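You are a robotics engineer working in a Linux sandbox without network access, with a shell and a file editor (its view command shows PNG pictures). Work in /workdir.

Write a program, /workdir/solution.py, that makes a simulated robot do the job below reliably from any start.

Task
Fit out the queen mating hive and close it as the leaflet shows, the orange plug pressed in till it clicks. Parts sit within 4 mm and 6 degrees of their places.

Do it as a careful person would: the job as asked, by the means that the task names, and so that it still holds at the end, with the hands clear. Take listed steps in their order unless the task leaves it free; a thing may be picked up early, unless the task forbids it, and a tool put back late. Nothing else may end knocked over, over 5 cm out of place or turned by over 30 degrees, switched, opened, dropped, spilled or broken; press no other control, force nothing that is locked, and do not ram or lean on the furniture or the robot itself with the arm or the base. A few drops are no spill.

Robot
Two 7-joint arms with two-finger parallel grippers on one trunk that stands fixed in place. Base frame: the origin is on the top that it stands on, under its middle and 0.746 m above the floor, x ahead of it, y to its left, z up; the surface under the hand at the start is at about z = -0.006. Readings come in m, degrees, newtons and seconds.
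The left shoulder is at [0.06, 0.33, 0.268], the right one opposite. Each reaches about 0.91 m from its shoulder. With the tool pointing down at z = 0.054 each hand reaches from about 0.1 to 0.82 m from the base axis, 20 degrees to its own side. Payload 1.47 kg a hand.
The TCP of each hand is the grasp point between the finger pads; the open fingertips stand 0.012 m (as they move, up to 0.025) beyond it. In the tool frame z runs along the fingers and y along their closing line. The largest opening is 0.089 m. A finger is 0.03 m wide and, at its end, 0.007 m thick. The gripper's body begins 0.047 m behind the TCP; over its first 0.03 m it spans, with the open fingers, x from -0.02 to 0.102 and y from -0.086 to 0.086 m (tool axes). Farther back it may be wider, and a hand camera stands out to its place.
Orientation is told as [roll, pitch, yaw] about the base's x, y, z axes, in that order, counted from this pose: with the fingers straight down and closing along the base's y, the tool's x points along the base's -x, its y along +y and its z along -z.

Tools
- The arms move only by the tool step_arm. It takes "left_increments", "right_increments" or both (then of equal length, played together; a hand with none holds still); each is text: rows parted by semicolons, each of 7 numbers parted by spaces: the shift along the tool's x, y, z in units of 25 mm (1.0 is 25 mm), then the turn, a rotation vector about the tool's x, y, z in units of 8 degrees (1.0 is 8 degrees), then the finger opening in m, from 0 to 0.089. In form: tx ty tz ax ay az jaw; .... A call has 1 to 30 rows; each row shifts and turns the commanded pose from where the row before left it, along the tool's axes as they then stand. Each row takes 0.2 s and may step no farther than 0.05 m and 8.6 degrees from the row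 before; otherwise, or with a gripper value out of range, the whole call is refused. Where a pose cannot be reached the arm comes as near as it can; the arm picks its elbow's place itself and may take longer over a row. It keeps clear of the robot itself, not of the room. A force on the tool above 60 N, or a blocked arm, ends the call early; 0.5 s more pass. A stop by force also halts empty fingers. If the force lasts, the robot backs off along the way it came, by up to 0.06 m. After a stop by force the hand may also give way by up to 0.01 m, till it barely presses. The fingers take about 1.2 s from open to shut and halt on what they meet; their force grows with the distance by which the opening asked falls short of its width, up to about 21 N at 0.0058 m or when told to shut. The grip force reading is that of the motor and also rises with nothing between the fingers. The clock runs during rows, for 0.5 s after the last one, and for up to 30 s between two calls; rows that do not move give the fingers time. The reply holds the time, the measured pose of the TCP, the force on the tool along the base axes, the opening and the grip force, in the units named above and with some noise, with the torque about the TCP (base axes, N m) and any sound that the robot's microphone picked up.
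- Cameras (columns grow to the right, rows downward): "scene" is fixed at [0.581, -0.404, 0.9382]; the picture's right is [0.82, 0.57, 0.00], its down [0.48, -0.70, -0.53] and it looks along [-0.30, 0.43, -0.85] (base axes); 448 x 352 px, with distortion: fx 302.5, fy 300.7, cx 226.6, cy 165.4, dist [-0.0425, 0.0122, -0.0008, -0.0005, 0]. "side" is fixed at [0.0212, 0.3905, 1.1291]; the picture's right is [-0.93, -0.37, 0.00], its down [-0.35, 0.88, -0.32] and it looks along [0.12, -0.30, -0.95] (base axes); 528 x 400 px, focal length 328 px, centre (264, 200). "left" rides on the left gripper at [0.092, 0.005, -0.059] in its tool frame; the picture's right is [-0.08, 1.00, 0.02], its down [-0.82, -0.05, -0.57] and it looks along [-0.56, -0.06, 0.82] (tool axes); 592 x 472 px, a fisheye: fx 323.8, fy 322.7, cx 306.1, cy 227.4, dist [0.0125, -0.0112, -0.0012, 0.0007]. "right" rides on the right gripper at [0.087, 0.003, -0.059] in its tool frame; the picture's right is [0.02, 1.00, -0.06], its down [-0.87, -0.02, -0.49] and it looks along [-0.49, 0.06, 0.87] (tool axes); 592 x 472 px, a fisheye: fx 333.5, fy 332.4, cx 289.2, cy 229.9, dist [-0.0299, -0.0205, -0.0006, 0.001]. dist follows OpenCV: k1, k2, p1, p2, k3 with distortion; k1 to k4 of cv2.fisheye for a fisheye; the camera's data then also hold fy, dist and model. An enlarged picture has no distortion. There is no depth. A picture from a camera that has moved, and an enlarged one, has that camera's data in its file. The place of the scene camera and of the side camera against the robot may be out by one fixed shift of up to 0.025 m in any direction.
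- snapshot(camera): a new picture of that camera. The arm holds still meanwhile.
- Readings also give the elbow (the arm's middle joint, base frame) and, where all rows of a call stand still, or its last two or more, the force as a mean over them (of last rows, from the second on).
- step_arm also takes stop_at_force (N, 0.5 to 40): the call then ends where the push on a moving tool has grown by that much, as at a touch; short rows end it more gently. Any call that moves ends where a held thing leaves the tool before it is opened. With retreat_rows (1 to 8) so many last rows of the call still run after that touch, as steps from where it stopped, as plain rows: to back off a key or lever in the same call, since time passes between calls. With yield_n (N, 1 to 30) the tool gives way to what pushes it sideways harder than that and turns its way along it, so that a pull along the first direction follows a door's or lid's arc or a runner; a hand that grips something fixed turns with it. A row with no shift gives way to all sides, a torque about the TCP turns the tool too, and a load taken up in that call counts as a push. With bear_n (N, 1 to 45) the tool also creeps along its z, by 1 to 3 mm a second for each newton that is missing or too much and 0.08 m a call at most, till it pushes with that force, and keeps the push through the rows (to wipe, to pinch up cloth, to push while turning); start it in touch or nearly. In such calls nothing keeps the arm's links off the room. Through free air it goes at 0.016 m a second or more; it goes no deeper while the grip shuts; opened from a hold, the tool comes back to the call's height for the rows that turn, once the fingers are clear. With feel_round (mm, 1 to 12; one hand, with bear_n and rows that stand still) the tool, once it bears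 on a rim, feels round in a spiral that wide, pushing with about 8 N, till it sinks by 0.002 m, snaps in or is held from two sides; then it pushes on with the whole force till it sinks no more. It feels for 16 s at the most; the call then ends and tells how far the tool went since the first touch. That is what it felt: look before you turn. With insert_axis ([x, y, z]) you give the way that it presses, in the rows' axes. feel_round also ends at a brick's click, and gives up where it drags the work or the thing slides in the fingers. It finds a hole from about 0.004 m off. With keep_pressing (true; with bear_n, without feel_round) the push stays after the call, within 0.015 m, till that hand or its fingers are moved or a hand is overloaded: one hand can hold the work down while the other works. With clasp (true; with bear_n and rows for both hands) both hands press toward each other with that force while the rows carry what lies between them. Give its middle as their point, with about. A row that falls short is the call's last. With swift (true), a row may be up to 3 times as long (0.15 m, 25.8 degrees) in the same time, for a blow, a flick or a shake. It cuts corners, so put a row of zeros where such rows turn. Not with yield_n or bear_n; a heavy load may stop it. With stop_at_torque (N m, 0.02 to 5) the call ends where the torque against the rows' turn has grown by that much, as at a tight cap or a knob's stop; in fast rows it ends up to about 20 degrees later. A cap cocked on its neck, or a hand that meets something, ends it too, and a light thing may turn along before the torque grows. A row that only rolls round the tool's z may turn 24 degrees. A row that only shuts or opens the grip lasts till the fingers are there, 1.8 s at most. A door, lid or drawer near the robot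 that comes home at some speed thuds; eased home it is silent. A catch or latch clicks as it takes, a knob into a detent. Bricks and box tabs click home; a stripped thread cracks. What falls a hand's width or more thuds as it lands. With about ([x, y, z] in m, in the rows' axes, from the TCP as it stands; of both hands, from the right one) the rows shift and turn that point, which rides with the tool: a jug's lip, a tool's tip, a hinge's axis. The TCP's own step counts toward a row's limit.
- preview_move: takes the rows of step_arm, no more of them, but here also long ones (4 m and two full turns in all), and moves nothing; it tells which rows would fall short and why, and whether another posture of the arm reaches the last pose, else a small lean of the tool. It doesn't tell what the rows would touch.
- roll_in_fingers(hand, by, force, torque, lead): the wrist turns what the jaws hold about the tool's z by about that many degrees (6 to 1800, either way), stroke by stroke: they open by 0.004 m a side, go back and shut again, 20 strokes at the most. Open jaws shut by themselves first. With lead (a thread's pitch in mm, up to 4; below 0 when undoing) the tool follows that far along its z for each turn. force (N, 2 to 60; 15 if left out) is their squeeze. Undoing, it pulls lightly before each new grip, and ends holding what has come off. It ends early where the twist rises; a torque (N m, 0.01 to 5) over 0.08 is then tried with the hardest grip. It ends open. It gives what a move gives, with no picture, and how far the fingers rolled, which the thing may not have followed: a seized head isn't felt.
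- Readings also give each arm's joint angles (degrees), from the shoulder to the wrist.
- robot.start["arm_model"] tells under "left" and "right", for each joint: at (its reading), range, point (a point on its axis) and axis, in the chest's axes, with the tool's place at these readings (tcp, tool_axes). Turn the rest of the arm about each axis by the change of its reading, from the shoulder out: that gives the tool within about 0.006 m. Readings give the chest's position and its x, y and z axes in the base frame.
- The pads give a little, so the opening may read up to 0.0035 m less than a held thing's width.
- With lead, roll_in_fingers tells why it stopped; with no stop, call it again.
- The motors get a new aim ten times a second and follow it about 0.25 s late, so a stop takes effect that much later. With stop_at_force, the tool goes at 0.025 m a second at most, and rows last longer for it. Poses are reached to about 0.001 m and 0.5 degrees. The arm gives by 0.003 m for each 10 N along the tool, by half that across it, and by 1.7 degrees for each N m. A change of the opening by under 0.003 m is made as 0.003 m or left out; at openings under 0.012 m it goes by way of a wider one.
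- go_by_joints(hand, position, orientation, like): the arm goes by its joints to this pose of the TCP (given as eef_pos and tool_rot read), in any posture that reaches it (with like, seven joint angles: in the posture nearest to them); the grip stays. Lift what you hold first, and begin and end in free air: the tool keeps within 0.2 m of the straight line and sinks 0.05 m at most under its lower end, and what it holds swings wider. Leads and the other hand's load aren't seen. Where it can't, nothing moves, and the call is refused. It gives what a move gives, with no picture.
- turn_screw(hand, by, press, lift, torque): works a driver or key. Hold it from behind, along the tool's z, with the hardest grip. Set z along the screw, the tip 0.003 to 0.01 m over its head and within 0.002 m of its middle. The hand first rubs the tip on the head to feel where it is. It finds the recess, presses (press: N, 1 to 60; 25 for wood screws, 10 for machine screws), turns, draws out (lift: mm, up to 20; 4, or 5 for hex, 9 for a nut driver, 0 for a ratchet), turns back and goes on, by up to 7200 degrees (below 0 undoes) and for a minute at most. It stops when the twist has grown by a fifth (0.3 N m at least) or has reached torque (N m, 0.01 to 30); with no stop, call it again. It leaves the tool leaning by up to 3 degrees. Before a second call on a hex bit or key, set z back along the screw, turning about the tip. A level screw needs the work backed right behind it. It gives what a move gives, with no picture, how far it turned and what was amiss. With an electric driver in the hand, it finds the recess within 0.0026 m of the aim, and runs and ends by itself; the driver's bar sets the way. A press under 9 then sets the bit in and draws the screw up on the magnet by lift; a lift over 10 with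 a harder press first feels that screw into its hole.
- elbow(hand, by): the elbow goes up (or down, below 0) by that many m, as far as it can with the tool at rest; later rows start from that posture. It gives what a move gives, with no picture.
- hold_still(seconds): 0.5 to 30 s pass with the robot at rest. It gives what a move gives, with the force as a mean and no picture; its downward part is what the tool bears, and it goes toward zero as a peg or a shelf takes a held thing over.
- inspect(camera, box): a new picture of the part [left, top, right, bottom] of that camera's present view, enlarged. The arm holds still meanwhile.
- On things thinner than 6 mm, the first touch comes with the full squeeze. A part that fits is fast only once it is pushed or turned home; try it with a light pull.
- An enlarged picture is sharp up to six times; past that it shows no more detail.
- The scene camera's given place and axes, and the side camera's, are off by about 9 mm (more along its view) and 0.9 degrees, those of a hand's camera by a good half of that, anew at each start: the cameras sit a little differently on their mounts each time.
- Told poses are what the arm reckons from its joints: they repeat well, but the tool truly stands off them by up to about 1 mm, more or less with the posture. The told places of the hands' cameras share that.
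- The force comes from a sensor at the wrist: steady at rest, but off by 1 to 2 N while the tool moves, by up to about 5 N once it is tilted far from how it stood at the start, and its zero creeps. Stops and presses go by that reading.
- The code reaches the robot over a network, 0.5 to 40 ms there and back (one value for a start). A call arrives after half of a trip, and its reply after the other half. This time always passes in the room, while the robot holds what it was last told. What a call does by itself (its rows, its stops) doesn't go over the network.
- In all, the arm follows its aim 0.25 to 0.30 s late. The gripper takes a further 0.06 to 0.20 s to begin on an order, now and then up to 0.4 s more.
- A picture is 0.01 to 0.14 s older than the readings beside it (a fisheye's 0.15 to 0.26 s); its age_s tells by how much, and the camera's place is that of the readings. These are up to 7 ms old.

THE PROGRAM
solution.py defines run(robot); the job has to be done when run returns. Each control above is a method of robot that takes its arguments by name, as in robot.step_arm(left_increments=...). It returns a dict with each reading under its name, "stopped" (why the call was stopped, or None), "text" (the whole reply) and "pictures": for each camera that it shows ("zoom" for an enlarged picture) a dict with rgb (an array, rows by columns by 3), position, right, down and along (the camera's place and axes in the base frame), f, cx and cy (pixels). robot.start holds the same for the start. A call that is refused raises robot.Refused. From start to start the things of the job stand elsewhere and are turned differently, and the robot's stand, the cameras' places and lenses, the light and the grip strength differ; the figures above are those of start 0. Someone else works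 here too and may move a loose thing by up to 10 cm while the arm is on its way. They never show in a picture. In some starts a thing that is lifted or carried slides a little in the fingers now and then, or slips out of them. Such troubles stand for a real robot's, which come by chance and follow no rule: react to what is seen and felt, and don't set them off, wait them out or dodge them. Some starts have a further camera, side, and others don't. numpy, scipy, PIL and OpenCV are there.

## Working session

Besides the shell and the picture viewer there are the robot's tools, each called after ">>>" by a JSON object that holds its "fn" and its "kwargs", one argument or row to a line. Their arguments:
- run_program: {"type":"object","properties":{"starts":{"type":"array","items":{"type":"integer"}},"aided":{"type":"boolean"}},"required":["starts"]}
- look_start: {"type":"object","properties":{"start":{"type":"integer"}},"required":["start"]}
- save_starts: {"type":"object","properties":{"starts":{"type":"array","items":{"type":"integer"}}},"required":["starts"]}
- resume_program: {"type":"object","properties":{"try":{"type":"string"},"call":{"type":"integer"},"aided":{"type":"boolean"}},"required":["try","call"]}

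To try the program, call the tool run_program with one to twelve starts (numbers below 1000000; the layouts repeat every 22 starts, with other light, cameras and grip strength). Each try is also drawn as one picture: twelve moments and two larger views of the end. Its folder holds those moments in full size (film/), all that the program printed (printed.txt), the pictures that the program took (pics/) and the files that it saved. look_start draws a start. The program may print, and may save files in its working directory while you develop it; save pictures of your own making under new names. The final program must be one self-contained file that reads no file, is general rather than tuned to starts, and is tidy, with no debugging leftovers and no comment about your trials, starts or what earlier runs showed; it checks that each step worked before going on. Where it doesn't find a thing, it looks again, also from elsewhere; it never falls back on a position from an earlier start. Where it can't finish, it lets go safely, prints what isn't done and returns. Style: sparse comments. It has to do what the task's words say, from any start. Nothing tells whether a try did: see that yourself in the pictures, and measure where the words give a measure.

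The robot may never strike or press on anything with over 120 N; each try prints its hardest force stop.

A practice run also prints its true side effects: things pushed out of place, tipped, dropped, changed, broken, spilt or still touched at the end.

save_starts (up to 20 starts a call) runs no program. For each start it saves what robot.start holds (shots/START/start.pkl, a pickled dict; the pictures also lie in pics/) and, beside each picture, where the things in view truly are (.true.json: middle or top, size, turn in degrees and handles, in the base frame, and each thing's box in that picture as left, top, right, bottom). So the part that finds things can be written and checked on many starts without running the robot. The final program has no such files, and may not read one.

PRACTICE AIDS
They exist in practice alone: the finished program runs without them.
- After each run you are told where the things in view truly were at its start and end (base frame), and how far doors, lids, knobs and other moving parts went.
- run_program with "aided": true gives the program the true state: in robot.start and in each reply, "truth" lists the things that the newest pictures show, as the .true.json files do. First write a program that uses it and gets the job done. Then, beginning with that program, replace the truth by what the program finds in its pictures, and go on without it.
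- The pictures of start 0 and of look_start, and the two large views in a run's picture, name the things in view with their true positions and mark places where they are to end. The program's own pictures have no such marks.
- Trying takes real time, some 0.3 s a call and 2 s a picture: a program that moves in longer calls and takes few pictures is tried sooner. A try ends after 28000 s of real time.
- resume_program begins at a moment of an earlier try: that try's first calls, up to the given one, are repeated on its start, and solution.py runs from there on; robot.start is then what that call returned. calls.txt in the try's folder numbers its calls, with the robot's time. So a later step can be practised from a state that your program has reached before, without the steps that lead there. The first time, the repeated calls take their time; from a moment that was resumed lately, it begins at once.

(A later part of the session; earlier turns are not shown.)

>>> {"fn": "run_program", "kwargs": {
  "starts": [0,19,5,3,16,1],
  "aided": true
}}

```text
start 0: the program ran to its end; ended at 191 s after 56 calls; force stops 0; side effects: hive excluder is still touched; picture: runs/011_start0/film.png
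truly, at the start (base frame, m): blue hive box middle [0.348, 0.046, 0.057], turned -175.0 degrees; comb frame middle [0.43, -0.218, 0.058], turned 74.0 degrees; comb frame middle [0.417, -0.265, 0.058], turned 74.0 degrees; comb frame middle [0.404, -0.313, 0.058], turned 74.0 degrees; comb frame middle [0.39, -0.361, 0.058], turned -93.0 degrees; wire queen excluder middle [0.443, -0.173, 0.055], turned -106.0 degrees; white syrup feeder middle [0.021, -0.202, 0.046], turned 87.0 degrees; cork float middle [0.234, -0.27, 0.043], turned 162.0 degrees; cork float middle [0.091, 0.03, 0.043], turned 145.0 degrees; crown board middle [0.204, 0.497, 0.009], turned 151.0 degrees; narrow feeder lid middle [0.301, 0.321, 0.009], turned 116.0 degrees; hive roof middle [0.518, 0.447, 0.036], turned -120.0 degrees; orange queen cell plug middle [0.394, 0.194, 0.003], turned -93.0 degrees; plug block middle [0.285, 0.185, 0.012], turned -98.0 degrees; frame stand middle [0.417, -0.264, 0.042], turned -106.0 degrees; leaflet middle [0.665, -0.087, 0.131], turned -91.0 degrees
truly, at the end (base frame, m): blue hive box middle [0.348, 0.046, 0.057], turned -175.0 degrees; comb frame middle [0.405, -0.198, 0.058], turned 33.0 degrees; comb frame middle [0.363, -0.226, 0.058], turned 33.0 degrees; comb frame middle [0.322, -0.254, 0.058], turned 34.0 degrees; comb frame middle [0.282, -0.283, 0.056], turned -133.0 degrees; wire queen excluder middle [0.444, -0.173, 0.055], turned -148.0 degrees; white syrup feeder middle [0.021, -0.202, 0.046], turned 87.0 degrees; cork float middle [0.239, -0.218, 0.043], turned 158.0 degrees; cork float middle [0.091, 0.03, 0.043], turned 145.0 degrees; crown board middle [0.204, 0.497, 0.009], turned 151.0 degrees; narrow feeder lid middle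 [0.301, 0.321, 0.009], turned 116.0 degrees; hive roof middle [0.518, 0.447, 0.036], turned -120.0 degrees; orange queen cell plug middle [0.394, 0.194, 0.003], turned -93.0 degrees; frame stand middle [0.364, -0.225, 0.042], turned -147.0 degrees; leaflet middle [0.665, -0.087, 0.131], turned -91.0 degrees; plug block middle [0.285, 0.185, 0.012], turned -98.0 degrees
 [0.0, 0.3, 147.4] [-0.3, 0.0, 0.1] [-0.03, -0.15, 0.19] 0.0099 20.9 123.3 None
0 0 0 0 0 0.1594 0;0 0 [ 443.9 -173.6  109.1] [0.1, 0.3, 146.2] [-0.6, 0.0, 0.1] [-0.08, -0.16, 0.3] 0.0099 20.9 127.2 None
0 0 0 0 0 0.1250 0;0 0 [ 444.  -173.7  109.1] [0.1, 0.4, 145.1] [0.7, -0.9, 0.2] [-0.08, -0.16, 0.17] 0.0099 20.5 131.2 None
       [('wire ', [0.444, -0.173, 0.055], -125.0, 0), ('frame', [0.391, -0.253, 0.042], -124.0, 0)]
0 0 0 0 0 0.1875 0;0 0 [ 443.4 -172.7  109. ] [0.1, 0.4, 143.4] [-0.3, -0.2, 0.8] [0.14, 0.19, 0.27] 0.0099 20.4 135.2 None
0 0 0 0 0 0.1875 0;0 0 [ 443.4 -172.6  109. ] [0.1, 0.4, 142.3] [-0.4, -0.1, 0.4] [0.06, 0.03, 0.4] 0.0099 21.3 139.1 None
0 0 0 0 0 0.1875 0;0 0 [ 443.5 -172.7  109. ] [0.1, 0.5, 140.7] [-0.5, -0.1, 0.0] [-0.09, -0.23, 0.16] 0.0099 20.7 143.1 None
0 0 0 0 0 0.1875 0;0 0 [ 443.5 -172.6  109. ] [0.0, 0.4, 139.0] [-0.9, -0.5, 0.0] [-0.07, -0.13, 0.22] 0.0099 20.6 147.1 None
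0 0 0 0 0 0.1875 0;0 0 [ 443.6 -172.5  109. ] [0.0, 0.4, 137.8] [-0.1, 0.4, 0.0] [-0.01, -0.05, 0.34] 0.0099 20.6 151.0 None
0 0 0 0 0 0.1875 0;0 0 [ 443.6 -172.5  109. ] [0.1, 0.5, 136.0] [-0.8, -0.2, 0.1] [-0.1, -0.19, 0.14] 0.0099 20.6 155.0 None
0 0 0 0 0 0.1875 0;0 0 [ 443.5 -172.9  109. ] [0.0, 0.3, 134.5] [0.0, -0.5, 0.0] [0.01, -0.05, 0.34] 0.0099 21.7 158.9 None
0 0 0 0 0 0.1875 0;0 0 [ 443.5 -173.   109. ] [0.0, 0.4, 132.8] [-0.6, 0.3, 0.3] [0.14, 0.13, 0.31] 0.0099 20.5 162.9 None
0 0 0 0 0 0.1875 0;0 0 [ 443.5 -172.9  109. ] [0.0, 0.4, 131.7] [-0.3, 0.3, -0.2] [-0.12, -0.13, 0.16] 0.0099 20.5 166.8 None
0 0 0 0 0 0.1875 0;0 0 [ 443.5 -173.   109. ] [0.0, 0.4, 130.1] [-0.1, -0.2, -0.1] [-0.13, -0.17, 0.15] 0.0099 20.6 170.8 None
       [('wire ', [0.444, -0.173, 0.055], -140.0, 0), ('frame', [0.372, -0.236, 0.042], -139.0, 0)]
0 0 0 0 0 0.1875 0;0 0 [ 443.5 -173.   109. ] [0.0, 0.5, 128.5] [-0.7, -0.1, 0.2] [0.03, 0.01, 0.26] 0.0099 20.3 174.8 None
0 0 0 0 0 0.1875 0;0 0 [ 443.6 -172.9  109. ] [0.0, 0.5, 126.9] [0.2, 0.1, 0.1] [0.07, 0.01, 0.29] 0.0099 20.8 178.7 None
0 0 0 0 0 0.1875 0;0 0 [ 443.7 -172.9  109. ] [0.0, 0.4, 125.8] [-0.1, -0.5, -0.2] [0.04, -0.01, 0.37] 0.0099 20.8 182.7 None
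0 0 0 0 0 0.1875 0;0 0 [ 443.7 -172.9  109. ] [0.0, 0.4, 124.1] [-0.3, 0.0, -0.3] [-0.06, -0.09, 0.21] 0.0099 21.0 186.7 None
0 0 0 0 0 0.1875 0;0 0 [ 443.8 -172.9  109. ] [0.0, 0.5, 122.3] [0.1, 0.6, -0.1] [-0.2, -0.19, 0.14] 0.0099 20.7 190.6 None
       [('wire ', [0.444, -0.173, 0.055], -148.0, 0), ('frame', [0.364, -0.225, 0.042], -147.0, 0)]

start 19: the program ran to its end; ended at 192 s after 56 calls; force stops 0; side effects: hive excluder is still touched; picture: runs/011_start19/film.png
truly, at the start (base frame, m): blue hive box middle [0.394, 0.113, 0.065], turned 14.0 degrees; comb frame middle [0.436, -0.129, 0.065], turned -96.0 degrees; comb frame middle [0.432, -0.178, 0.065], turned -96.0 degrees; comb frame middle [0.427, -0.227, 0.065], turned -96.0 degrees; comb frame middle [0.422, -0.275, 0.065], turned -96.0 degrees; wire queen excluder middle [0.441, -0.084, 0.063], turned -96.0 degrees; white syrup feeder middle [0.205, -0.214, 0.054], turned -60.0 degrees; cork float middle [0.173, -0.032, 0.05], turned -3.0 degrees; cork float middle [0.095, 0.005, 0.05], turned -55.0 degrees; crown board middle [0.107, 0.581, 0.014], turned 93.0 degrees; narrow feeder lid middle [0.152, 0.162, 0.014], turned -18.0 degrees; hive roof middle [0.451, 0.507, 0.042], turned -106.0 degrees; orange queen cell plug middle [0.246, 0.425, 0.01], turned 58.0 degrees; frame stand middle [0.432, -0.177, 0.048], turned -96.0 degrees; plug block middle [0.239, 0.291, 0.02], turned -147.0 degrees; leaflet middle [0.697, 0.206, 0.138], turned -96.0 degrees
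truly, at the end (base frame, m): blue hive box middle [0.394, 0.113, 0.065], turned 14.0 degrees; comb frame middle [0.423, -0.126, 0.064], turned -113.0 degrees; comb frame middle [0.404, -0.169, 0.064], turned -113.0 degrees; comb frame middle [0.385, -0.214, 0.064], turned -113.0 degrees; comb frame middle [0.366, -0.259, 0.064], turned -113.0 degrees; wire queen excluder middle [0.441, -0.083, 0.062], turned -142.0 degrees; white syrup feeder middle [0.205, -0.214, 0.054], turned -60.0 degrees; cork float middle [0.173, -0.032, 0.05], turned -3.0 degrees; cork float middle [0.095, 0.005, 0.05], turned -55.0 degrees; crown board middle [0.107, 0.581, 0.014], turned 93.0 degrees; narrow feeder lid middle [0.152, 0.162, 0.014], turned -18.0 degrees; hive roof middle [0.451, 0.507, 0.042], turned -106.0 degrees; orange queen cell plug middle [0.246, 0.425, 0.01], turned 58.0 degrees; frame stand middle [0.405, -0.168, 0.048], turned -113.0 degrees; plug block middle [0.239, 0.291, 0.02], turned -147.0 degrees; leaflet middle [0.697, 0.206, 0.138], turned -96.0 degrees
 0 0 0.1594 0;0 0 [441.2 -84.2 118.9] [-0.2, -0.1, 152.5] [0.1, -0.9, -0.5] [0.06, 0.06, 0.14] 0.0108 28.5 123.9 None
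0 0 0 0 0 0.1750 0;0 0 [441.2 -84.1 118.9] [-0.2, -0.1, 151.4] [-0.1, -0.1, 0.0] [0.04, 0.01, 0.22] 0.0108 28.2 127.9 None
0 0 0 0 0 0.1500 0;0 0 [441.3 -84.2 118.9] [-0.2, -0.2, 150.3] [0.3, -0.7, -0.1] [0.03, 0.0, 0.23] 0.0108 28.4 131.9 None
       [('wire ', [0.44, -0.084, 0.062], -119.0, 0), ('frame', [0.44, -0.176, 0.048], -90.0, 0)]
0 0 0 0 0 0.1875 0;0 0 [441.3 -84.  118.9] [-0.2, -0.2, 148.6] [-0.2, 0.2, -0.3] [0.06, -0.04, 0.28] 0.0108 28.4 135.9 None
0 0 0 0 0 0.1875 0;0 0 [441.2 -83.9 118.8] [0.1, 0.0, 146.8] [-0.7, -0.5, -0.3] [0.1, 0.06, 0.13] 0.0108 28.0 139.9 None
0 0 0 0 0 0.1875 0;0 0 [441.4 -84.1 118.8] [-0.1, 0.1, 145.5] [0.5, -0.4, -0.5] [0.02, -0.01, 0.29] 0.0108 28.0 143.8 None
0 0 0 0 0 0.1875 0;0 0 [441.2 -84.1 118.7] [0.0, 0.0, 143.8] [-1.2, -0.3, -0.5] [0.02, 0.01, 0.17] 0.0108 27.6 147.8 None
0 0 0 0 0 0.1875 0;0 0 [441.4 -84.1 118.8] [0.0, 0.0, 142.7] [1.3, -0.4, -0.2] [0.03, -0.05, 0.22] 0.0108 27.8 151.8 None
0 0 0 0 0 0.1875 0;0 0 [441.2 -84.1 118.7] [0.0, -0.1, 140.8] [-1.0, 0.0, -0.3] [0.04, 0.0, 0.18] 0.0108 27.8 155.8 None
0 0 0 0 0 0.1875 0;0 0 [441.4 -84.2 118.8] [-0.1, 0.0, 139.8] [1.2, -0.8, 0.0] [0.01, -0.05, 0.24] 0.0108 27.7 159.7 None
0 0 0 0 0 0.1875 0;0 0 [441.3 -84.  118.8] [-0.1, -0.1, 138.1] [-0.5, 0.3, -0.2] [0.03, -0.02, 0.25] 0.0108 27.6 163.7 None
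0 0 0 0 0 0.1875 0;0 0 [441.5 -84.2 118.7] [0.0, 0.0, 136.5] [0.4, -1.6, -0.4] [0.0, -0.06, 0.23] 0.0108 27.8 167.7 None
0 0 0 0 0 0.1875 0;0 0 [440.7 -84.1 118.8] [-0.1, 0.0, 135.3] [-0.6, 0.0, -0.3] [0.02, -0.06, 0.28] 0.0108 27.7 171.7 None
       [('wire ', [0.44, -0.083, 0.062], -134.0, 0), ('frame', [0.416, -0.173, 0.048], -105.0, 0)]
0 0 0 0 0 0.1875 0;0 0 [440.7 -84.2 118.8] [-0.1, 0.0, 133.6] [-0.1, -0.8, -0.3] [0.02, -0.05, 0.27] 0.0108 27.8 175.7 None
0 0 0 0 0 0.1875 0;0 0 [440.7 -84.1 118.8] [-0.1, 0.0, 131.9] [-0.3, -0.1, -0.2] [0.05, -0.05, 0.25] 0.0108 28.2 179.7 None
0 0 0 0 0 0.1875 0;0 0 [440.8 -84.1 118.8] [-0.1, 0.0, 130.8] [-0.2, -0.7, -0.5] [0.03, -0.05, 0.33] 0.0108 27.8 183.6 None
0 0 0 0 0 0.1875 0;0 0 [440.9 -84.  118.8] [-0.1, 0.1, 129.0] [0.0, -0.2, -0.6] [0.0, -0.06, 0.26] 0.0108 28.2 187.6 None
0 0 0 0 0 0.1875 0;0 0 [441.  -84.  118.8] [-0.2, 0.1, 127.4] [-0.1, -0.4, -0.4] [0.01, -0.05, 0.28] 0.0108 27.7 191.6 None
       [('wire ', [0.441, -0.083, 0.062], -142.0, 0), ('frame', [0.405, -0.168, 0.048], -113.0, 0)]

start 5: the program ran to its end; ended at 189 s after 56 calls; force stops 0; side effects: hive excluder is still touched; picture: runs/011_start5/film.png
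truly, at the start (base frame, m): blue hive box middle [0.433, 0.032, 0.064], turned -178.0 degrees; comb frame middle [0.357, -0.174, 0.065], turned 92.0 degrees; comb frame middle [0.359, -0.224, 0.065], turned 92.0 degrees; comb frame middle [0.361, -0.275, 0.065], turned 92.0 degrees; comb frame middle [0.362, -0.325, 0.065], turned 92.0 degrees; wire queen excluder middle [0.356, -0.126, 0.062], turned -88.0 degrees; white syrup feeder middle [0.139, 0.111, 0.053], turned -4.0 degrees; cork float middle [0.244, -0.007, 0.049], turned -135.0 degrees; cork float middle [0.169, -0.38, 0.049], turned 109.0 degrees; crown board middle [0.212, 0.518, 0.015], turned -127.0 degrees; narrow feeder lid middle [0.345, 0.357, 0.015], turned -96.0 degrees; hive roof middle [0.521, 0.345, 0.042], turned -93.0 degrees; orange queen cell plug middle [0.385, 0.262, 0.011], turned -152.0 degrees; frame stand middle [0.359, -0.223, 0.051], turned -88.0 degrees; plug block middle [0.3, 0.257, 0.018], turned -90.0 degrees; leaflet middle [0.738, 0.067, 0.142], turned -96.0 degrees
truly, at the end (base frame, m): blue hive box middle [0.443, 0.045, 0.064], turned 177.0 degrees; comb frame middle [0.323, -0.161, 0.063], turned 47.0 degrees; comb frame middle [0.288, -0.198, 0.063], turned 47.0 degrees; comb frame middle [0.254, -0.234, 0.063], turned 47.0 degrees; comb frame middle [0.219, -0.271, 0.063], turned 47.0 degrees; wire queen excluder middle [0.356, -0.126, 0.061], turned -134.0 degrees; white syrup feeder middle [0.139, 0.111, 0.053], turned -4.0 degrees; cork float middle [0.244, -0.007, 0.049], turned -135.0 degrees; cork float middle [0.169, -0.38, 0.049], turned 109.0 degrees; crown board middle [0.212, 0.518, 0.015], turned -127.0 degrees; narrow feeder lid middle [0.345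, 0.357, 0.015], turned -96.0 degrees; hive roof middle [0.521, 0.345, 0.042], turned -93.0 degrees; orange queen cell plug middle [0.385, 0.262, 0.011], turned -152.0 degrees; frame stand middle [0.289, -0.197, 0.051], turned -133.0 degrees; plug block middle [0.3, 0.257, 0.018], turned -90.0 degrees; leaflet middle [0.738, 0.067, 0.142], turned -96.0 degrees
0.1, 0.3, 161.3] [0.3, -0.6, -0.3] [-0.03, -0.1, 0.04] 0.0105 21.4 122.5 None
0 0 0 0 0 0.1875 0;0 0 [ 357.4 -126.2  117.2] [-0.1, 0.4, 159.8] [1.0, -0.4, -0.1] [-0.07, -0.11, 0.06] 0.0105 20.9 126.4 None
0 0 0 0 0 0.1875 0;0 0 [ 356.6 -126.3  117.1] [-0.1, 0.3, 158.3] [0.6, -0.8, 0.6] [-0.01, 0.14, 0.32] 0.0105 21.2 130.3 None
       [('wire ', [0.356, -0.126, 0.062], -111.0, 0), ('frame', [0.321, -0.216, 0.051], -111.0, 0)]
0 0 0 0 0 0.1875 0;0 0 [ 356.1 -126.7  117.1] [0.1, 0.3, 156.7] [-1.5, -1.9, 0.5] [-0.03, 0.07, 0.26] 0.0105 20.6 134.3 None
0 0 0 0 0 0.1875 0;0 0 [ 355.9 -126.7  117.3] [0.1, 0.3, 155.6] [-0.6, -1.1, 0.2] [-0.03, 0.02, 0.29] 0.0105 21.3 138.2 None
0 0 0 0 0 0.1875 0;0 0 [ 356.9 -126.3  117.2] [0.1, 0.4, 154.0] [1.0, -0.6, 0.2] [0.02, -0.03, 0.26] 0.0105 21.1 142.1 None
0 0 0 0 0 0.1875 0;0 0 [ 355.9 -126.8  117.3] [0.3, 0.4, 152.3] [-2.2, -1.2, 0.9] [-0.07, 0.03, 0.29] 0.0105 21.3 146.1 None
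0 0 0 0 0 0.1875 0;0 0 [ 355.9 -126.3  117.2] [-0.1, 0.3, 150.9] [-1.4, -2.3, 0.5] [-0.04, 0.0, 0.31] 0.0105 21.5 150.0 None
0 0 0 0 0 0.1875 0;0 0 [ 356.1 -126.6  117.2] [0.0, 0.3, 149.2] [0.5, -1.9, 0.1] [0.0, 0.01, 0.27] 0.0105 21.4 153.9 None
0 0 0 0 0 0.1875 0;0 0 [ 356.4 -126.9  117.2] [0.1, 0.4, 147.7] [-2.0, -1.2, 0.7] [-0.04, 0.03, 0.31] 0.0105 20.9 157.8 None
0 0 0 0 0 0.1875 0;0 0 [ 356.4 -126.5  117.2] [0.2, 0.4, 146.4] [0.1, -1.3, 0.0] [-0.07, -0.01, 0.28] 0.0105 21.2 161.8 None
0 0 0 0 0 0.1875 0;0 0 [ 355.9 -126.7  117.2] [0.3, 0.4, 145.0] [-2.2, -1.1, 0.4] [-0.06, 0.04, 0.28] 0.0105 20.5 165.7 None
0 0 0 0 0 0.1875 0;0 0 [ 356.9 -126.7  117.2] [0.2, 0.4, 143.1] [0.9, -1.6, 0.3] [-0.06, 0.02, 0.21] 0.0105 20.7 169.6 None
       [('wire ', [0.356, -0.126, 0.061], -126.0, 0), ('frame', [0.299, -0.205, 0.051], -126.0, 0)]
0 0 0 0 0 0.1875 0;0 0 [ 356.7 -127.   117.1] [0.1, 0.4, 141.9] [-0.6, -1.7, 0.5] [-0.03, 0.05, 0.28] 0.0105 21.2 173.6 None
0 0 0 0 0 0.1875 0;0 0 [ 356.9 -126.7  117.1] [0.2, 0.4, 140.0] [1.0, -2.6, 0.0] [0.0, 0.01, 0.24] 0.0105 20.7 177.5 None
0 0 0 0 0 0.1875 0;0 0 [ 356.8 -126.9  117.1] [-0.2, 0.3, 138.9] [-0.2, -1.4, 0.4] [-0.04, -0.03, 0.22] 0.0105 20.9 181.4 None
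0 0 0 0 0 0.1875 0;0 0 [ 356.7 -127.2  117.1] [-0.1, 0.4, 137.3] [-0.3, -3.0, 0.7] [-0.07, 0.05, 0.25] 0.0105 20.8 185.4 None
0 0 0 0 0 0.1875 0;0 0 [ 356.7 -126.5  117.1] [0.1, 0.4, 136.0] [-0.5, -2.5, 0.3] [-0.07, 0.05, 0.28] 0.0105 20.6 189.3 None
       [('wire ', [0.356, -0.126, 0.061], -134.0, 0), ('frame', [0.289, -0.197, 0.051], -133.0, 0)]

start 3: the program ran to its end; ended at 190 s after 56 calls; force stops 0; side effects: hive excluder is still touched; picture: runs/011_start3/film.png
truly, at the start (base frame, m): blue hive box middle [0.404, -0.225, 0.057], turned -119.0 degrees; comb frame middle [0.341, -0.546, 0.057], turned -81.0 degrees; comb frame middle [0.35, -0.595, 0.057], turned -81.0 degrees; comb frame middle [0.358, -0.645, 0.057], turned -81.0 degrees; comb frame middle [0.366, -0.694, 0.057], turned -81.0 degrees; wire queen excluder middle [0.334, -0.5, 0.054], turned -81.0 degrees; white syrup feeder middle [0.115, -0.617, 0.046], turned 2.0 degrees; cork float middle [0.224, -0.306, 0.042], turned 124.0 degrees; cork float middle [0.193, -0.684, 0.042], turned -75.0 degrees; crown board middle [0.29, 0.16, 0.006], turned -177.0 degrees; narrow feeder lid middle [0.125, -0.031, 0.006], turned 7.0 degrees; hive roof middle [0.56, 0.107, 0.034], turned -2.0 degrees; orange queen cell plug middle [0.12, -0.215, 0.002], turned 174.0 degrees; plug block middle [0.216, -0.075, 0.012], turned -93.0 degrees; frame stand middle [0.349, -0.595, 0.038], turned -81.0 degrees
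truly, at the end (base frame, m): blue hive box middle [0.404, -0.225, 0.057], turned -119.0 degrees; comb frame middle [0.324, -0.545, 0.055], turned -105.0 degrees; comb frame middle [0.311, -0.593, 0.056], turned -105.0 degrees; comb frame middle [0.298, -0.641, 0.056], turned -105.0 degrees; comb frame middle [0.286, -0.689, 0.056], turned -105.0 degrees; wire queen excluder middle [0.335, -0.501, 0.054], turned -134.0 degrees; white syrup feeder middle [0.115, -0.617, 0.046], turned 2.0 degrees; cork float middle [0.224, -0.306, 0.042], turned 124.0 degrees; cork float middle [0.189, -0.678, 0.042], turned -71.0 degrees; crown board middle [0.29, 0.16, 0.006], turned -177.0 degrees; narrow feeder lid middle [0.125, -0.031, 0.006], turned 7.0 degrees; hive roof middle [0.56, 0.107, 0.034], turned -2.0 degrees; orange queen cell plug middle [0.12, -0.215, 0.002], turned 174.0 degrees; frame stand middle [0.311, -0.592, 0.038], turned -105.0 degrees; plug block middle [0.216, -0.075, 0.012], turned -93.0 degrees; leaflet middle [0.688, -0.226, 0.118], turned -88.0 degrees
875 0;0 0 [ 334.2 -500.2  112.9] [0.4, 0.3, 161.4] [0.6, -0.3, 0.1] [-0.05, 0.02, 0.12] 0.0109 28.1 122.5 None
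0 0 0 0 0 0.1812 0;0 0 [ 334.  -500.2  112.7] [0.0, 0.0, 160.1] [0.5, -0.3, 0.0] [0.0, 0.07, 0.08] 0.0109 27.7 126.5 None
0 0 0 0 0 0.1875 0;0 0 [ 334.3 -500.1  112.6] [0.1, 0.1, 158.4] [0.8, -0.6, 0.4] [0.0, 0.03, 0.12] 0.0109 27.9 130.4 None
       [('wire ', [0.335, -0.5, 0.054], -111.0, 0), ('frame', [0.346, -0.595, 0.038], -83.0, 0)]
0 0 0 0 0 0.1875 0;0 0 [ 334.2 -500.1  112.6] [0.1, 0.1, 157.1] [0.2, 0.1, -0.1] [-0.04, 0.06, 0.08] 0.0109 27.5 134.4 None
0 0 0 0 0 0.1875 0;0 0 [ 333.7 -500.3  112.7] [0.1, 0.2, 155.5] [1.4, -0.3, 0.4] [-0.01, 0.0, 0.08] 0.0109 27.8 138.4 None
0 0 0 0 0 0.1875 0;0 0 [ 333.6 -500.2  112.5] [0.1, 0.2, 153.9] [0.4, -0.4, -0.1] [-0.01, 0.0, 0.11] 0.0109 27.8 142.3 None
0 0 0 0 0 0.1875 0;0 0 [ 333.6 -500.2  112.5] [0.1, 0.2, 152.6] [0.1, -0.1, -0.1] [0.02, 0.04, 0.08] 0.0109 28.4 146.3 None
0 0 0 0 0 0.1875 0;0 0 [ 333.7 -500.2  112.6] [0.1, 0.2, 151.1] [0.9, -0.1, 0.4] [-0.02, 0.08, 0.13] 0.0109 27.6 150.3 None
0 0 0 0 0 0.1875 0;0 0 [ 333.8 -500.2  112.6] [0.1, 0.2, 149.6] [0.7, -0.1, 0.2] [-0.01, 0.06, 0.15] 0.0109 28.0 154.3 None
0 0 0 0 0 0.1875 0;0 0 [ 333.8 -500.2  112.6] [0.1, 0.3, 148.0] [0.5, -0.4, 0.3] [0.01, 0.01, 0.15] 0.0109 28.2 158.2 None
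0 0 0 0 0 0.1875 0;0 0 [ 333.8 -500.2  112.6] [0.1, 0.3, 146.6] [0.2, -0.3, 0.4] [0.02, 0.05, 0.06] 0.0109 27.6 162.2 None
0 0 0 0 0 0.1875 0;0 0 [ 333.9 -500.2  112.6] [0.1, 0.3, 145.1] [0.6, -0.3, 0.1] [0.02, 0.03, 0.14] 0.0109 28.3 166.2 None
0 0 0 0 0 0.1875 0;0 0 [ 333.9 -500.2  112.6] [0.1, 0.3, 143.6] [0.3, -0.4, -0.2] [0.0, 0.02, 0.14] 0.0109 27.5 170.2 None
       [('wire ', [0.334, -0.501, 0.054], -126.0, 0), ('frame', [0.322, -0.595, 0.038], -97.0, 0)]
0 0 0 0 0 0.1875 0;0 0 [ 334.  -500.2  112.7] [0.1, 0.3, 142.1] [0.3, -0.3, 0.4] [0.02, -0.01, 0.15] 0.0109 27.9 174.1 None
0 0 0 0 0 0.1875 0;0 0 [ 334.1 -500.1  112.7] [0.1, 0.3, 140.5] [0.3, -0.2, 0.1] [0.0, 0.03, 0.12] 0.0109 27.9 178.1 None
0 0 0 0 0 0.1875 0;0 0 [ 334.1 -500.2  112.7] [0.1, 0.3, 139.1] [0.1, -0.3, -0.1] [0.0, 0.0, 0.1] 0.0109 28.2 182.1 None
0 0 0 0 0 0.1875 0;0 0 [ 334.2 -500.1  112.8] [0.1, 0.3, 137.7] [0.5, -0.1, 0.1] [0.04, 0.02, 0.14] 0.0109 28.0 186.1 None
0 0 0 0 0 0.1875 0;0 0 [ 334.3 -500.   113. ] [0.0, 0.4, 136.1] [0.4, -0.2, 0.2] [-0.02, 0.02, 0.15] 0.0109 28.2 190.0 None
       [('wire ', [0.335, -0.501, 0.054], -134.0, 0), ('frame', [0.311, -0.592, 0.038], -105.0, 0)]

start 16: the program ran to its end; ended at 191 s after 56 calls; force stops 0; side effects: hive excluder is still touched; picture: runs/011_start16/film.png
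truly, at the start (base frame, m): blue hive box middle [0.439, 0.022, 0.064], turned -3.0 degrees; comb frame middle [0.475, -0.205, 0.066], turned 99.0 degrees; comb frame middle [0.483, -0.254, 0.066], turned 99.0 degrees; comb frame middle [0.49, -0.302, 0.066], turned 99.0 degrees; comb frame middle [0.497, -0.35, 0.066], turned 99.0 degrees; wire queen excluder middle [0.468, -0.16, 0.063], turned -81.0 degrees; white syrup feeder middle [0.168, -0.071, 0.053], turned 161.0 degrees; cork float middle [0.18, -0.422, 0.049], turned -40.0 degrees; cork float middle [0.299, -0.353, 0.049], turned -70.0 degrees; crown board middle [0.18, 0.512, 0.014], turned -46.0 degrees; narrow feeder lid middle [0.148, 0.043, 0.014], turned -81.0 degrees; hive roof middle [0.477, 0.315, 0.041], turned 73.0 degrees; orange queen cell plug middle [0.253, 0.32, 0.01], turned 49.0 degrees; frame stand middle [0.482, -0.253, 0.049], turned -81.0 degrees; plug block middle [0.276, 0.22, 0.017], turned -81.0 degrees; leaflet middle [0.729, -0.028, 0.131], turned -91.0 degrees
truly, at the end (base frame, m): blue hive box middle [0.439, 0.022, 0.064], turned -3.0 degrees; comb frame middle [0.464, -0.206, 0.067], turned 84.0 degrees; comb frame middle [0.46, -0.253, 0.066], turned 84.0 degrees; comb frame middle [0.455, -0.301, 0.066], turned 84.0 degrees; comb frame middle [0.45, -0.35, 0.066], turned 84.0 degrees; wire queen excluder middle [0.469, -0.159, 0.064], turned -125.0 degrees; white syrup feeder middle [0.168, -0.071, 0.053], turned 161.0 degrees; cork float middle [0.18, -0.422, 0.049], turned -40.0 degrees; cork float middle [0.299, -0.353, 0.049], turned -70.0 degrees; crown board middle [0.18, 0.512, 0.014], turned -46.0 degrees; narrow feeder lid middle [0.148, 0.043,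 0.014], turned -81.0 degrees; hive roof middle [0.477, 0.315, 0.041], turned 73.0 degrees; orange queen cell plug middle [0.253, 0.32, 0.01], turned 49.0 degrees; frame stand middle [0.46, -0.252, 0.049], turned -96.0 degrees; leaflet middle [0.729, -0.028, 0.131], turned -91.0 degrees; plug block middle [0.276, 0.22, 0.017], turned -81.0 degrees
68.9 -159.8  119.7] [0.0, 0.5, 168.4] [0.3, -0.5, 3.8] [0.0, 0.0, 0.38] 0.0108 28.3 123.5 None
0 0 0 0 0 0.1000 0;0 0 [ 468.8 -159.8  119.7] [0.1, 0.5, 167.6] [0.3, -0.3, 3.7] [-0.02, 0.0, 0.4] 0.0108 27.9 127.5 None
0 0 0 0 0 0.0937 0;0 0 [ 468.7 -159.7  119.8] [-0.2, 0.5, 166.9] [0.1, 0.1, 3.4] [-0.07, -0.2, 0.46] 0.0108 27.9 131.4 None
       [('wire ', [0.468, -0.16, 0.063], -103.0, 1), ('frame', [0.494, -0.25, 0.049], -74.0, 0)]
0 0 0 0 0 0.1688 0;0 0 [ 468.7 -159.3  119.8] [0.0, 0.5, 165.6] [-0.9, 0.8, 3.7] [-0.1, -0.23, 0.42] 0.0108 28.2 135.4 None
0 0 0 0 0 0.1813 0;0 0 [ 469.  -159.8  119.8] [-0.1, 0.5, 164.0] [0.0, -0.5, 3.4] [-0.09, -0.22, 0.46] 0.0108 27.9 139.4 None
0 0 0 0 0 0.1688 0;0 0 [ 468.7 -159.8  119.8] [0.0, 0.5, 162.6] [-0.1, -0.3, 4.0] [-0.02, 0.0, 0.38] 0.0108 28.3 143.4 None
0 0 0 0 0 0.1875 0;0 0 [ 468.4 -159.3  119.8] [0.0, 0.5, 161.2] [-0.4, 0.1, 3.7] [0.02, -0.04, 0.32] 0.0108 27.7 147.3 None
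0 0 0 0 0 0.1875 0;0 0 [ 468.9 -159.4  119.8] [-0.2, 0.5, 159.8] [-0.2, 0.9, 3.4] [-0.09, -0.22, 0.38] 0.0108 28.1 151.3 None
0 0 0 0 0 0.1875 0;0 0 [ 468.8 -159.3  119.8] [0.0, 0.4, 158.3] [0.4, 1.6, 2.8] [-0.07, -0.21, 0.43] 0.0108 27.8 155.3 None
0 0 0 0 0 0.1781 0;0 0 [ 469.2 -159.9  119.8] [0.1, 0.5, 156.9] [0.3, -0.8, 3.6] [-0.02, -0.03, 0.37] 0.0108 27.7 159.3 None
0 0 0 0 0 0.1875 0;0 0 [ 469.1 -159.9  119.8] [0.0, 0.5, 155.1] [0.2, -0.2, 3.6] [-0.03, -0.02, 0.38] 0.0108 28.0 163.2 None
0 0 0 0 0 0.1875 0;0 0 [ 468.9 -159.9  119.8] [0.0, 0.5, 153.6] [0.0, -0.3, 3.6] [-0.02, 0.02, 0.35] 0.0108 28.3 167.2 None
0 0 0 0 0 0.1875 0;0 0 [ 468.8 -159.8  119.8] [0.0, 0.5, 152.1] [-0.2, 0.0, 3.6] [-0.04, -0.01, 0.32] 0.0108 28.1 171.2 None
       [('wire ', [0.468, -0.16, 0.064], -118.0, 1), ('frame', [0.471, -0.253, 0.049], -88.0, 0)]
0 0 0 0 0 0.1875 0;0 0 [ 468.9 -159.4  119.8] [-0.1, 0.4, 150.6] [0.1, 0.6, 3.2] [-0.14, -0.2, 0.37] 0.0108 27.2 175.2 None
0 0 0 0 0 0.1875 0;0 0 [ 468.8 -159.3  119.8] [-0.1, 0.5, 149.2] [0.0, 0.2, 3.9] [-0.04, 0.01, 0.33] 0.0108 27.6 179.2 None
0 0 0 0 0 0.1875 0;0 0 [ 469.  -159.8  119.9] [-0.1, 0.5, 147.7] [0.3, -0.2, 3.7] [-0.01, 0.01, 0.35] 0.0108 28.1 183.1 None
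0 0 0 0 0 0.1875 0;0 0 [ 469.  -159.7  119.9] [0.0, 0.5, 146.2] [0.0, 0.0, 3.6] [0.0, 0.03, 0.33] 0.0108 28.0 187.1 None
0 0 0 0 0 0.1875 0;0 0 [ 469.1 -159.4  119.8] [-0.2, 0.4, 144.8] [-0.1, 0.6, 3.1] [-0.16, -0.2, 0.35] 0.0108 28.1 191.1 None
       [('wire ', [0.469, -0.159, 0.064], -125.0, 1), ('frame', [0.46, -0.252, 0.049], -96.0, 0)]

start 1: the program ran to its end; ended at 192 s after 56 calls; force stops 0; side effects: hive excluder is still touched; picture: runs/011_start1/film.png
truly, at the start (base frame, m): blue hive box middle [0.346, -0.07, 0.059], turned -2.0 degrees; comb frame middle [0.387, -0.376, 0.062], turned 87.0 degrees; comb frame middle [0.385, -0.426, 0.062], turned -105.0 degrees; comb frame middle [0.384, -0.476, 0.062], turned 88.0 degrees; comb frame middle [0.382, -0.525, 0.062], turned -101.0 degrees; wire queen excluder middle [0.389, -0.329, 0.059], turned -92.0 degrees; white syrup feeder middle [0.546, -0.232, 0.048], turned 173.0 degrees; cork float middle [0.305, -0.218, 0.044], turned 66.0 degrees; cork float middle [0.182, -0.185, 0.044], turned -35.0 degrees; crown board middle [0.354, 0.4, 0.009], turned 109.0 degrees; narrow feeder lid middle [0.285, 0.21, 0.009], turned 0.0 degrees; hive roof middle [0.482, 0.173, 0.037], turned 179.0 degrees; orange queen cell plug middle [0.543, -0.092, 0.002], turned 20.0 degrees; plug block middle [0.29, 0.078, 0.014], turned -72.0 degrees; frame stand middle [0.385, -0.425, 0.045], turned -92.0 degrees; leaflet middle [0.712, -0.119, 0.124], turned -95.0 degrees
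truly, at the end (base frame, m): blue hive box middle [0.346, -0.07, 0.059], turned -2.0 degrees; comb frame middle [0.352, -0.358, 0.062], turned 37.0 degrees; comb frame middle [0.313, -0.388, 0.062], turned -156.0 degrees; comb frame middle [0.273, -0.418, 0.062], turned 37.0 degrees; comb frame middle [0.234, -0.448, 0.062], turned -152.0 degrees; wire queen excluder middle [0.39, -0.329, 0.059], turned -144.0 degrees; white syrup feeder middle [0.546, -0.232, 0.048], turned 173.0 degrees; cork float middle [0.305, -0.218, 0.044], turned 66.0 degrees; cork float middle [0.182, -0.185, 0.044], turned -35.0 degrees; crown board middle [0.354, 0.4, 0.009], turned 109.0 degrees; narrow feeder lid middle [0.285, 0.21, 0.009], turned 0.0 degrees; hive roof middle [0.482, 0.173, 0.037], turned 179.0 degrees; orange queen cell plug middle [0.543, -0.092, 0.002], turned 20.0 degrees; frame stand middle [0.313, -0.387, 0.045], turned -143.0 degrees; plug block middle [0.29, 0.078, 0.014], turned -72.0 degrees; leaflet middle [0.712, -0.119, 0.124], turned -95.0 degrees
1, 0.7, 150.9] [-0.2, 0.6, 2.3] [-0.02, 0.15, 0.13] 0.0103 27.8 123.7 None
0 0 0 0 0 0.1781 0;0 0 [ 389.5 -329.6  115.1] [-0.3, 0.7, 149.5] [-0.4, 0.3, 1.5] [-0.1, -0.25, 0.03] 0.0103 27.5 127.7 None
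0 0 0 0 0 0.1875 0;0 0 [ 389.7 -329.6  115.2] [0.2, 0.7, 148.0] [-0.1, 0.1, 0.4] [-0.16, -0.24, 0.05] 0.0103 28.2 131.7 None
       [('wire ', [0.39, -0.329, 0.059], -122.0, 0), ('frame', [0.341, -0.412, 0.045], -121.0, 0)]
0 0 0 0 0 0.1875 0;0 0 [ 389.  -330.   114.9] [-0.2, 0.8, 146.6] [-0.5, 0.4, 3.1] [-0.04, 0.13, 0.13] 0.0103 28.1 135.7 None
0 0 0 0 0 0.1875 0;0 0 [ 389.1 -329.9  114.9] [0.1, 0.8, 145.1] [0.0, 0.9, 2.8] [0.15, 0.33, 0.17] 0.0103 28.3 139.7 None
0 0 0 0 0 0.1875 0;0 0 [ 389.3 -329.3  115. ] [-0.2, 0.8, 143.7] [0.2, -0.2, 0.7] [-0.29, -0.39, -0.03] 0.0103 27.8 143.7 None
0 0 0 0 0 0.1875 0;0 0 [ 389.5 -329.3  115.1] [-0.1, 0.7, 142.4] [1.0, 1.1, 1.2] [-0.25, -0.28, 0.11] 0.0103 27.3 147.7 None
0 0 0 0 0 0.1875 0;0 0 [ 389.8 -329.2  115.1] [-0.1, 0.6, 140.6] [0.2, 1.0, 0.8] [-0.25, -0.25, 0.08] 0.0103 28.5 151.6 None
0 0 0 0 0 0.1875 0;0 0 [ 388.9 -329.7  115. ] [-0.3, 0.6, 139.2] [0.8, -0.1, 1.2] [-0.26, -0.25, 0.06] 0.0103 28.0 155.6 None
0 0 0 0 0 0.1875 0;0 0 [ 389.2 -329.6  115. ] [-0.3, 0.6, 137.5] [-0.5, -0.2, 0.8] [-0.21, -0.23, 0.08] 0.0103 28.0 159.6 None
0 0 0 0 0 0.1875 0;0 0 [ 389.5 -329.8  115. ] [-0.1, 0.6, 136.2] [0.1, -0.3, 0.7] [-0.25, -0.31, 0.03] 0.0103 28.4 163.6 None
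0 0 0 0 0 0.1875 0;0 0 [ 389.5 -329.   115. ] [-0.4, 0.6, 134.8] [0.0, 1.0, 2.6] [-0.02, 0.11, 0.08] 0.0103 28.4 167.6 None
0 0 0 0 0 0.1875 0;0 0 [ 389.  -329.4  115. ] [-0.4, 0.5, 133.1] [-0.1, 0.1, 0.7] [-0.32, -0.19, 0.1] 0.0103 28.0 171.6 None
       [('wire ', [0.389, -0.329, 0.059], -137.0, 0), ('frame', [0.321, -0.396, 0.045], -136.0, 0)]
0 0 0 0 0 0.1875 0;0 0 [ 389.1 -329.5  115. ] [0.1, 0.6, 131.6] [0.1, -0.8, 0.9] [0.02, 0.0, 0.09] 0.0103 28.2 175.6 None
0 0 0 0 0 0.1875 0;0 0 [ 389.3 -329.7  115. ] [-0.1, 0.6, 130.2] [0.1, -0.5, 0.9] [-0.21, -0.23, 0.07] 0.0103 27.9 179.6 None
0 0 0 0 0 0.1875 0;0 0 [ 389.3 -329.8  115. ] [-0.3, 0.5, 128.8] [0.4, -0.1, 0.9] [-0.32, -0.27, 0.01] 0.0103 27.8 183.6 None
0 0 0 0 0 0.1875 0;0 0 [ 389.5 -329.8  115. ] [-0.5, 0.6, 127.2] [0.9, 0.4, 1.2] [-0.14, -0.11, 0.09] 0.0103 28.1 187.5 None
0 0 0 0 0 0.1875 0;0 0 [ 389.5 -329.8  115. ] [0.0, 0.6, 125.7] [-0.1, -0.3, 0.7] [-0.12, -0.08, 0.13] 0.0103 27.7 191.5 None
       [('wire ', [0.39, -0.329, 0.059], -144.0, 0), ('frame', [0.313, -0.387, 0.045], -143.0, 0)]
```

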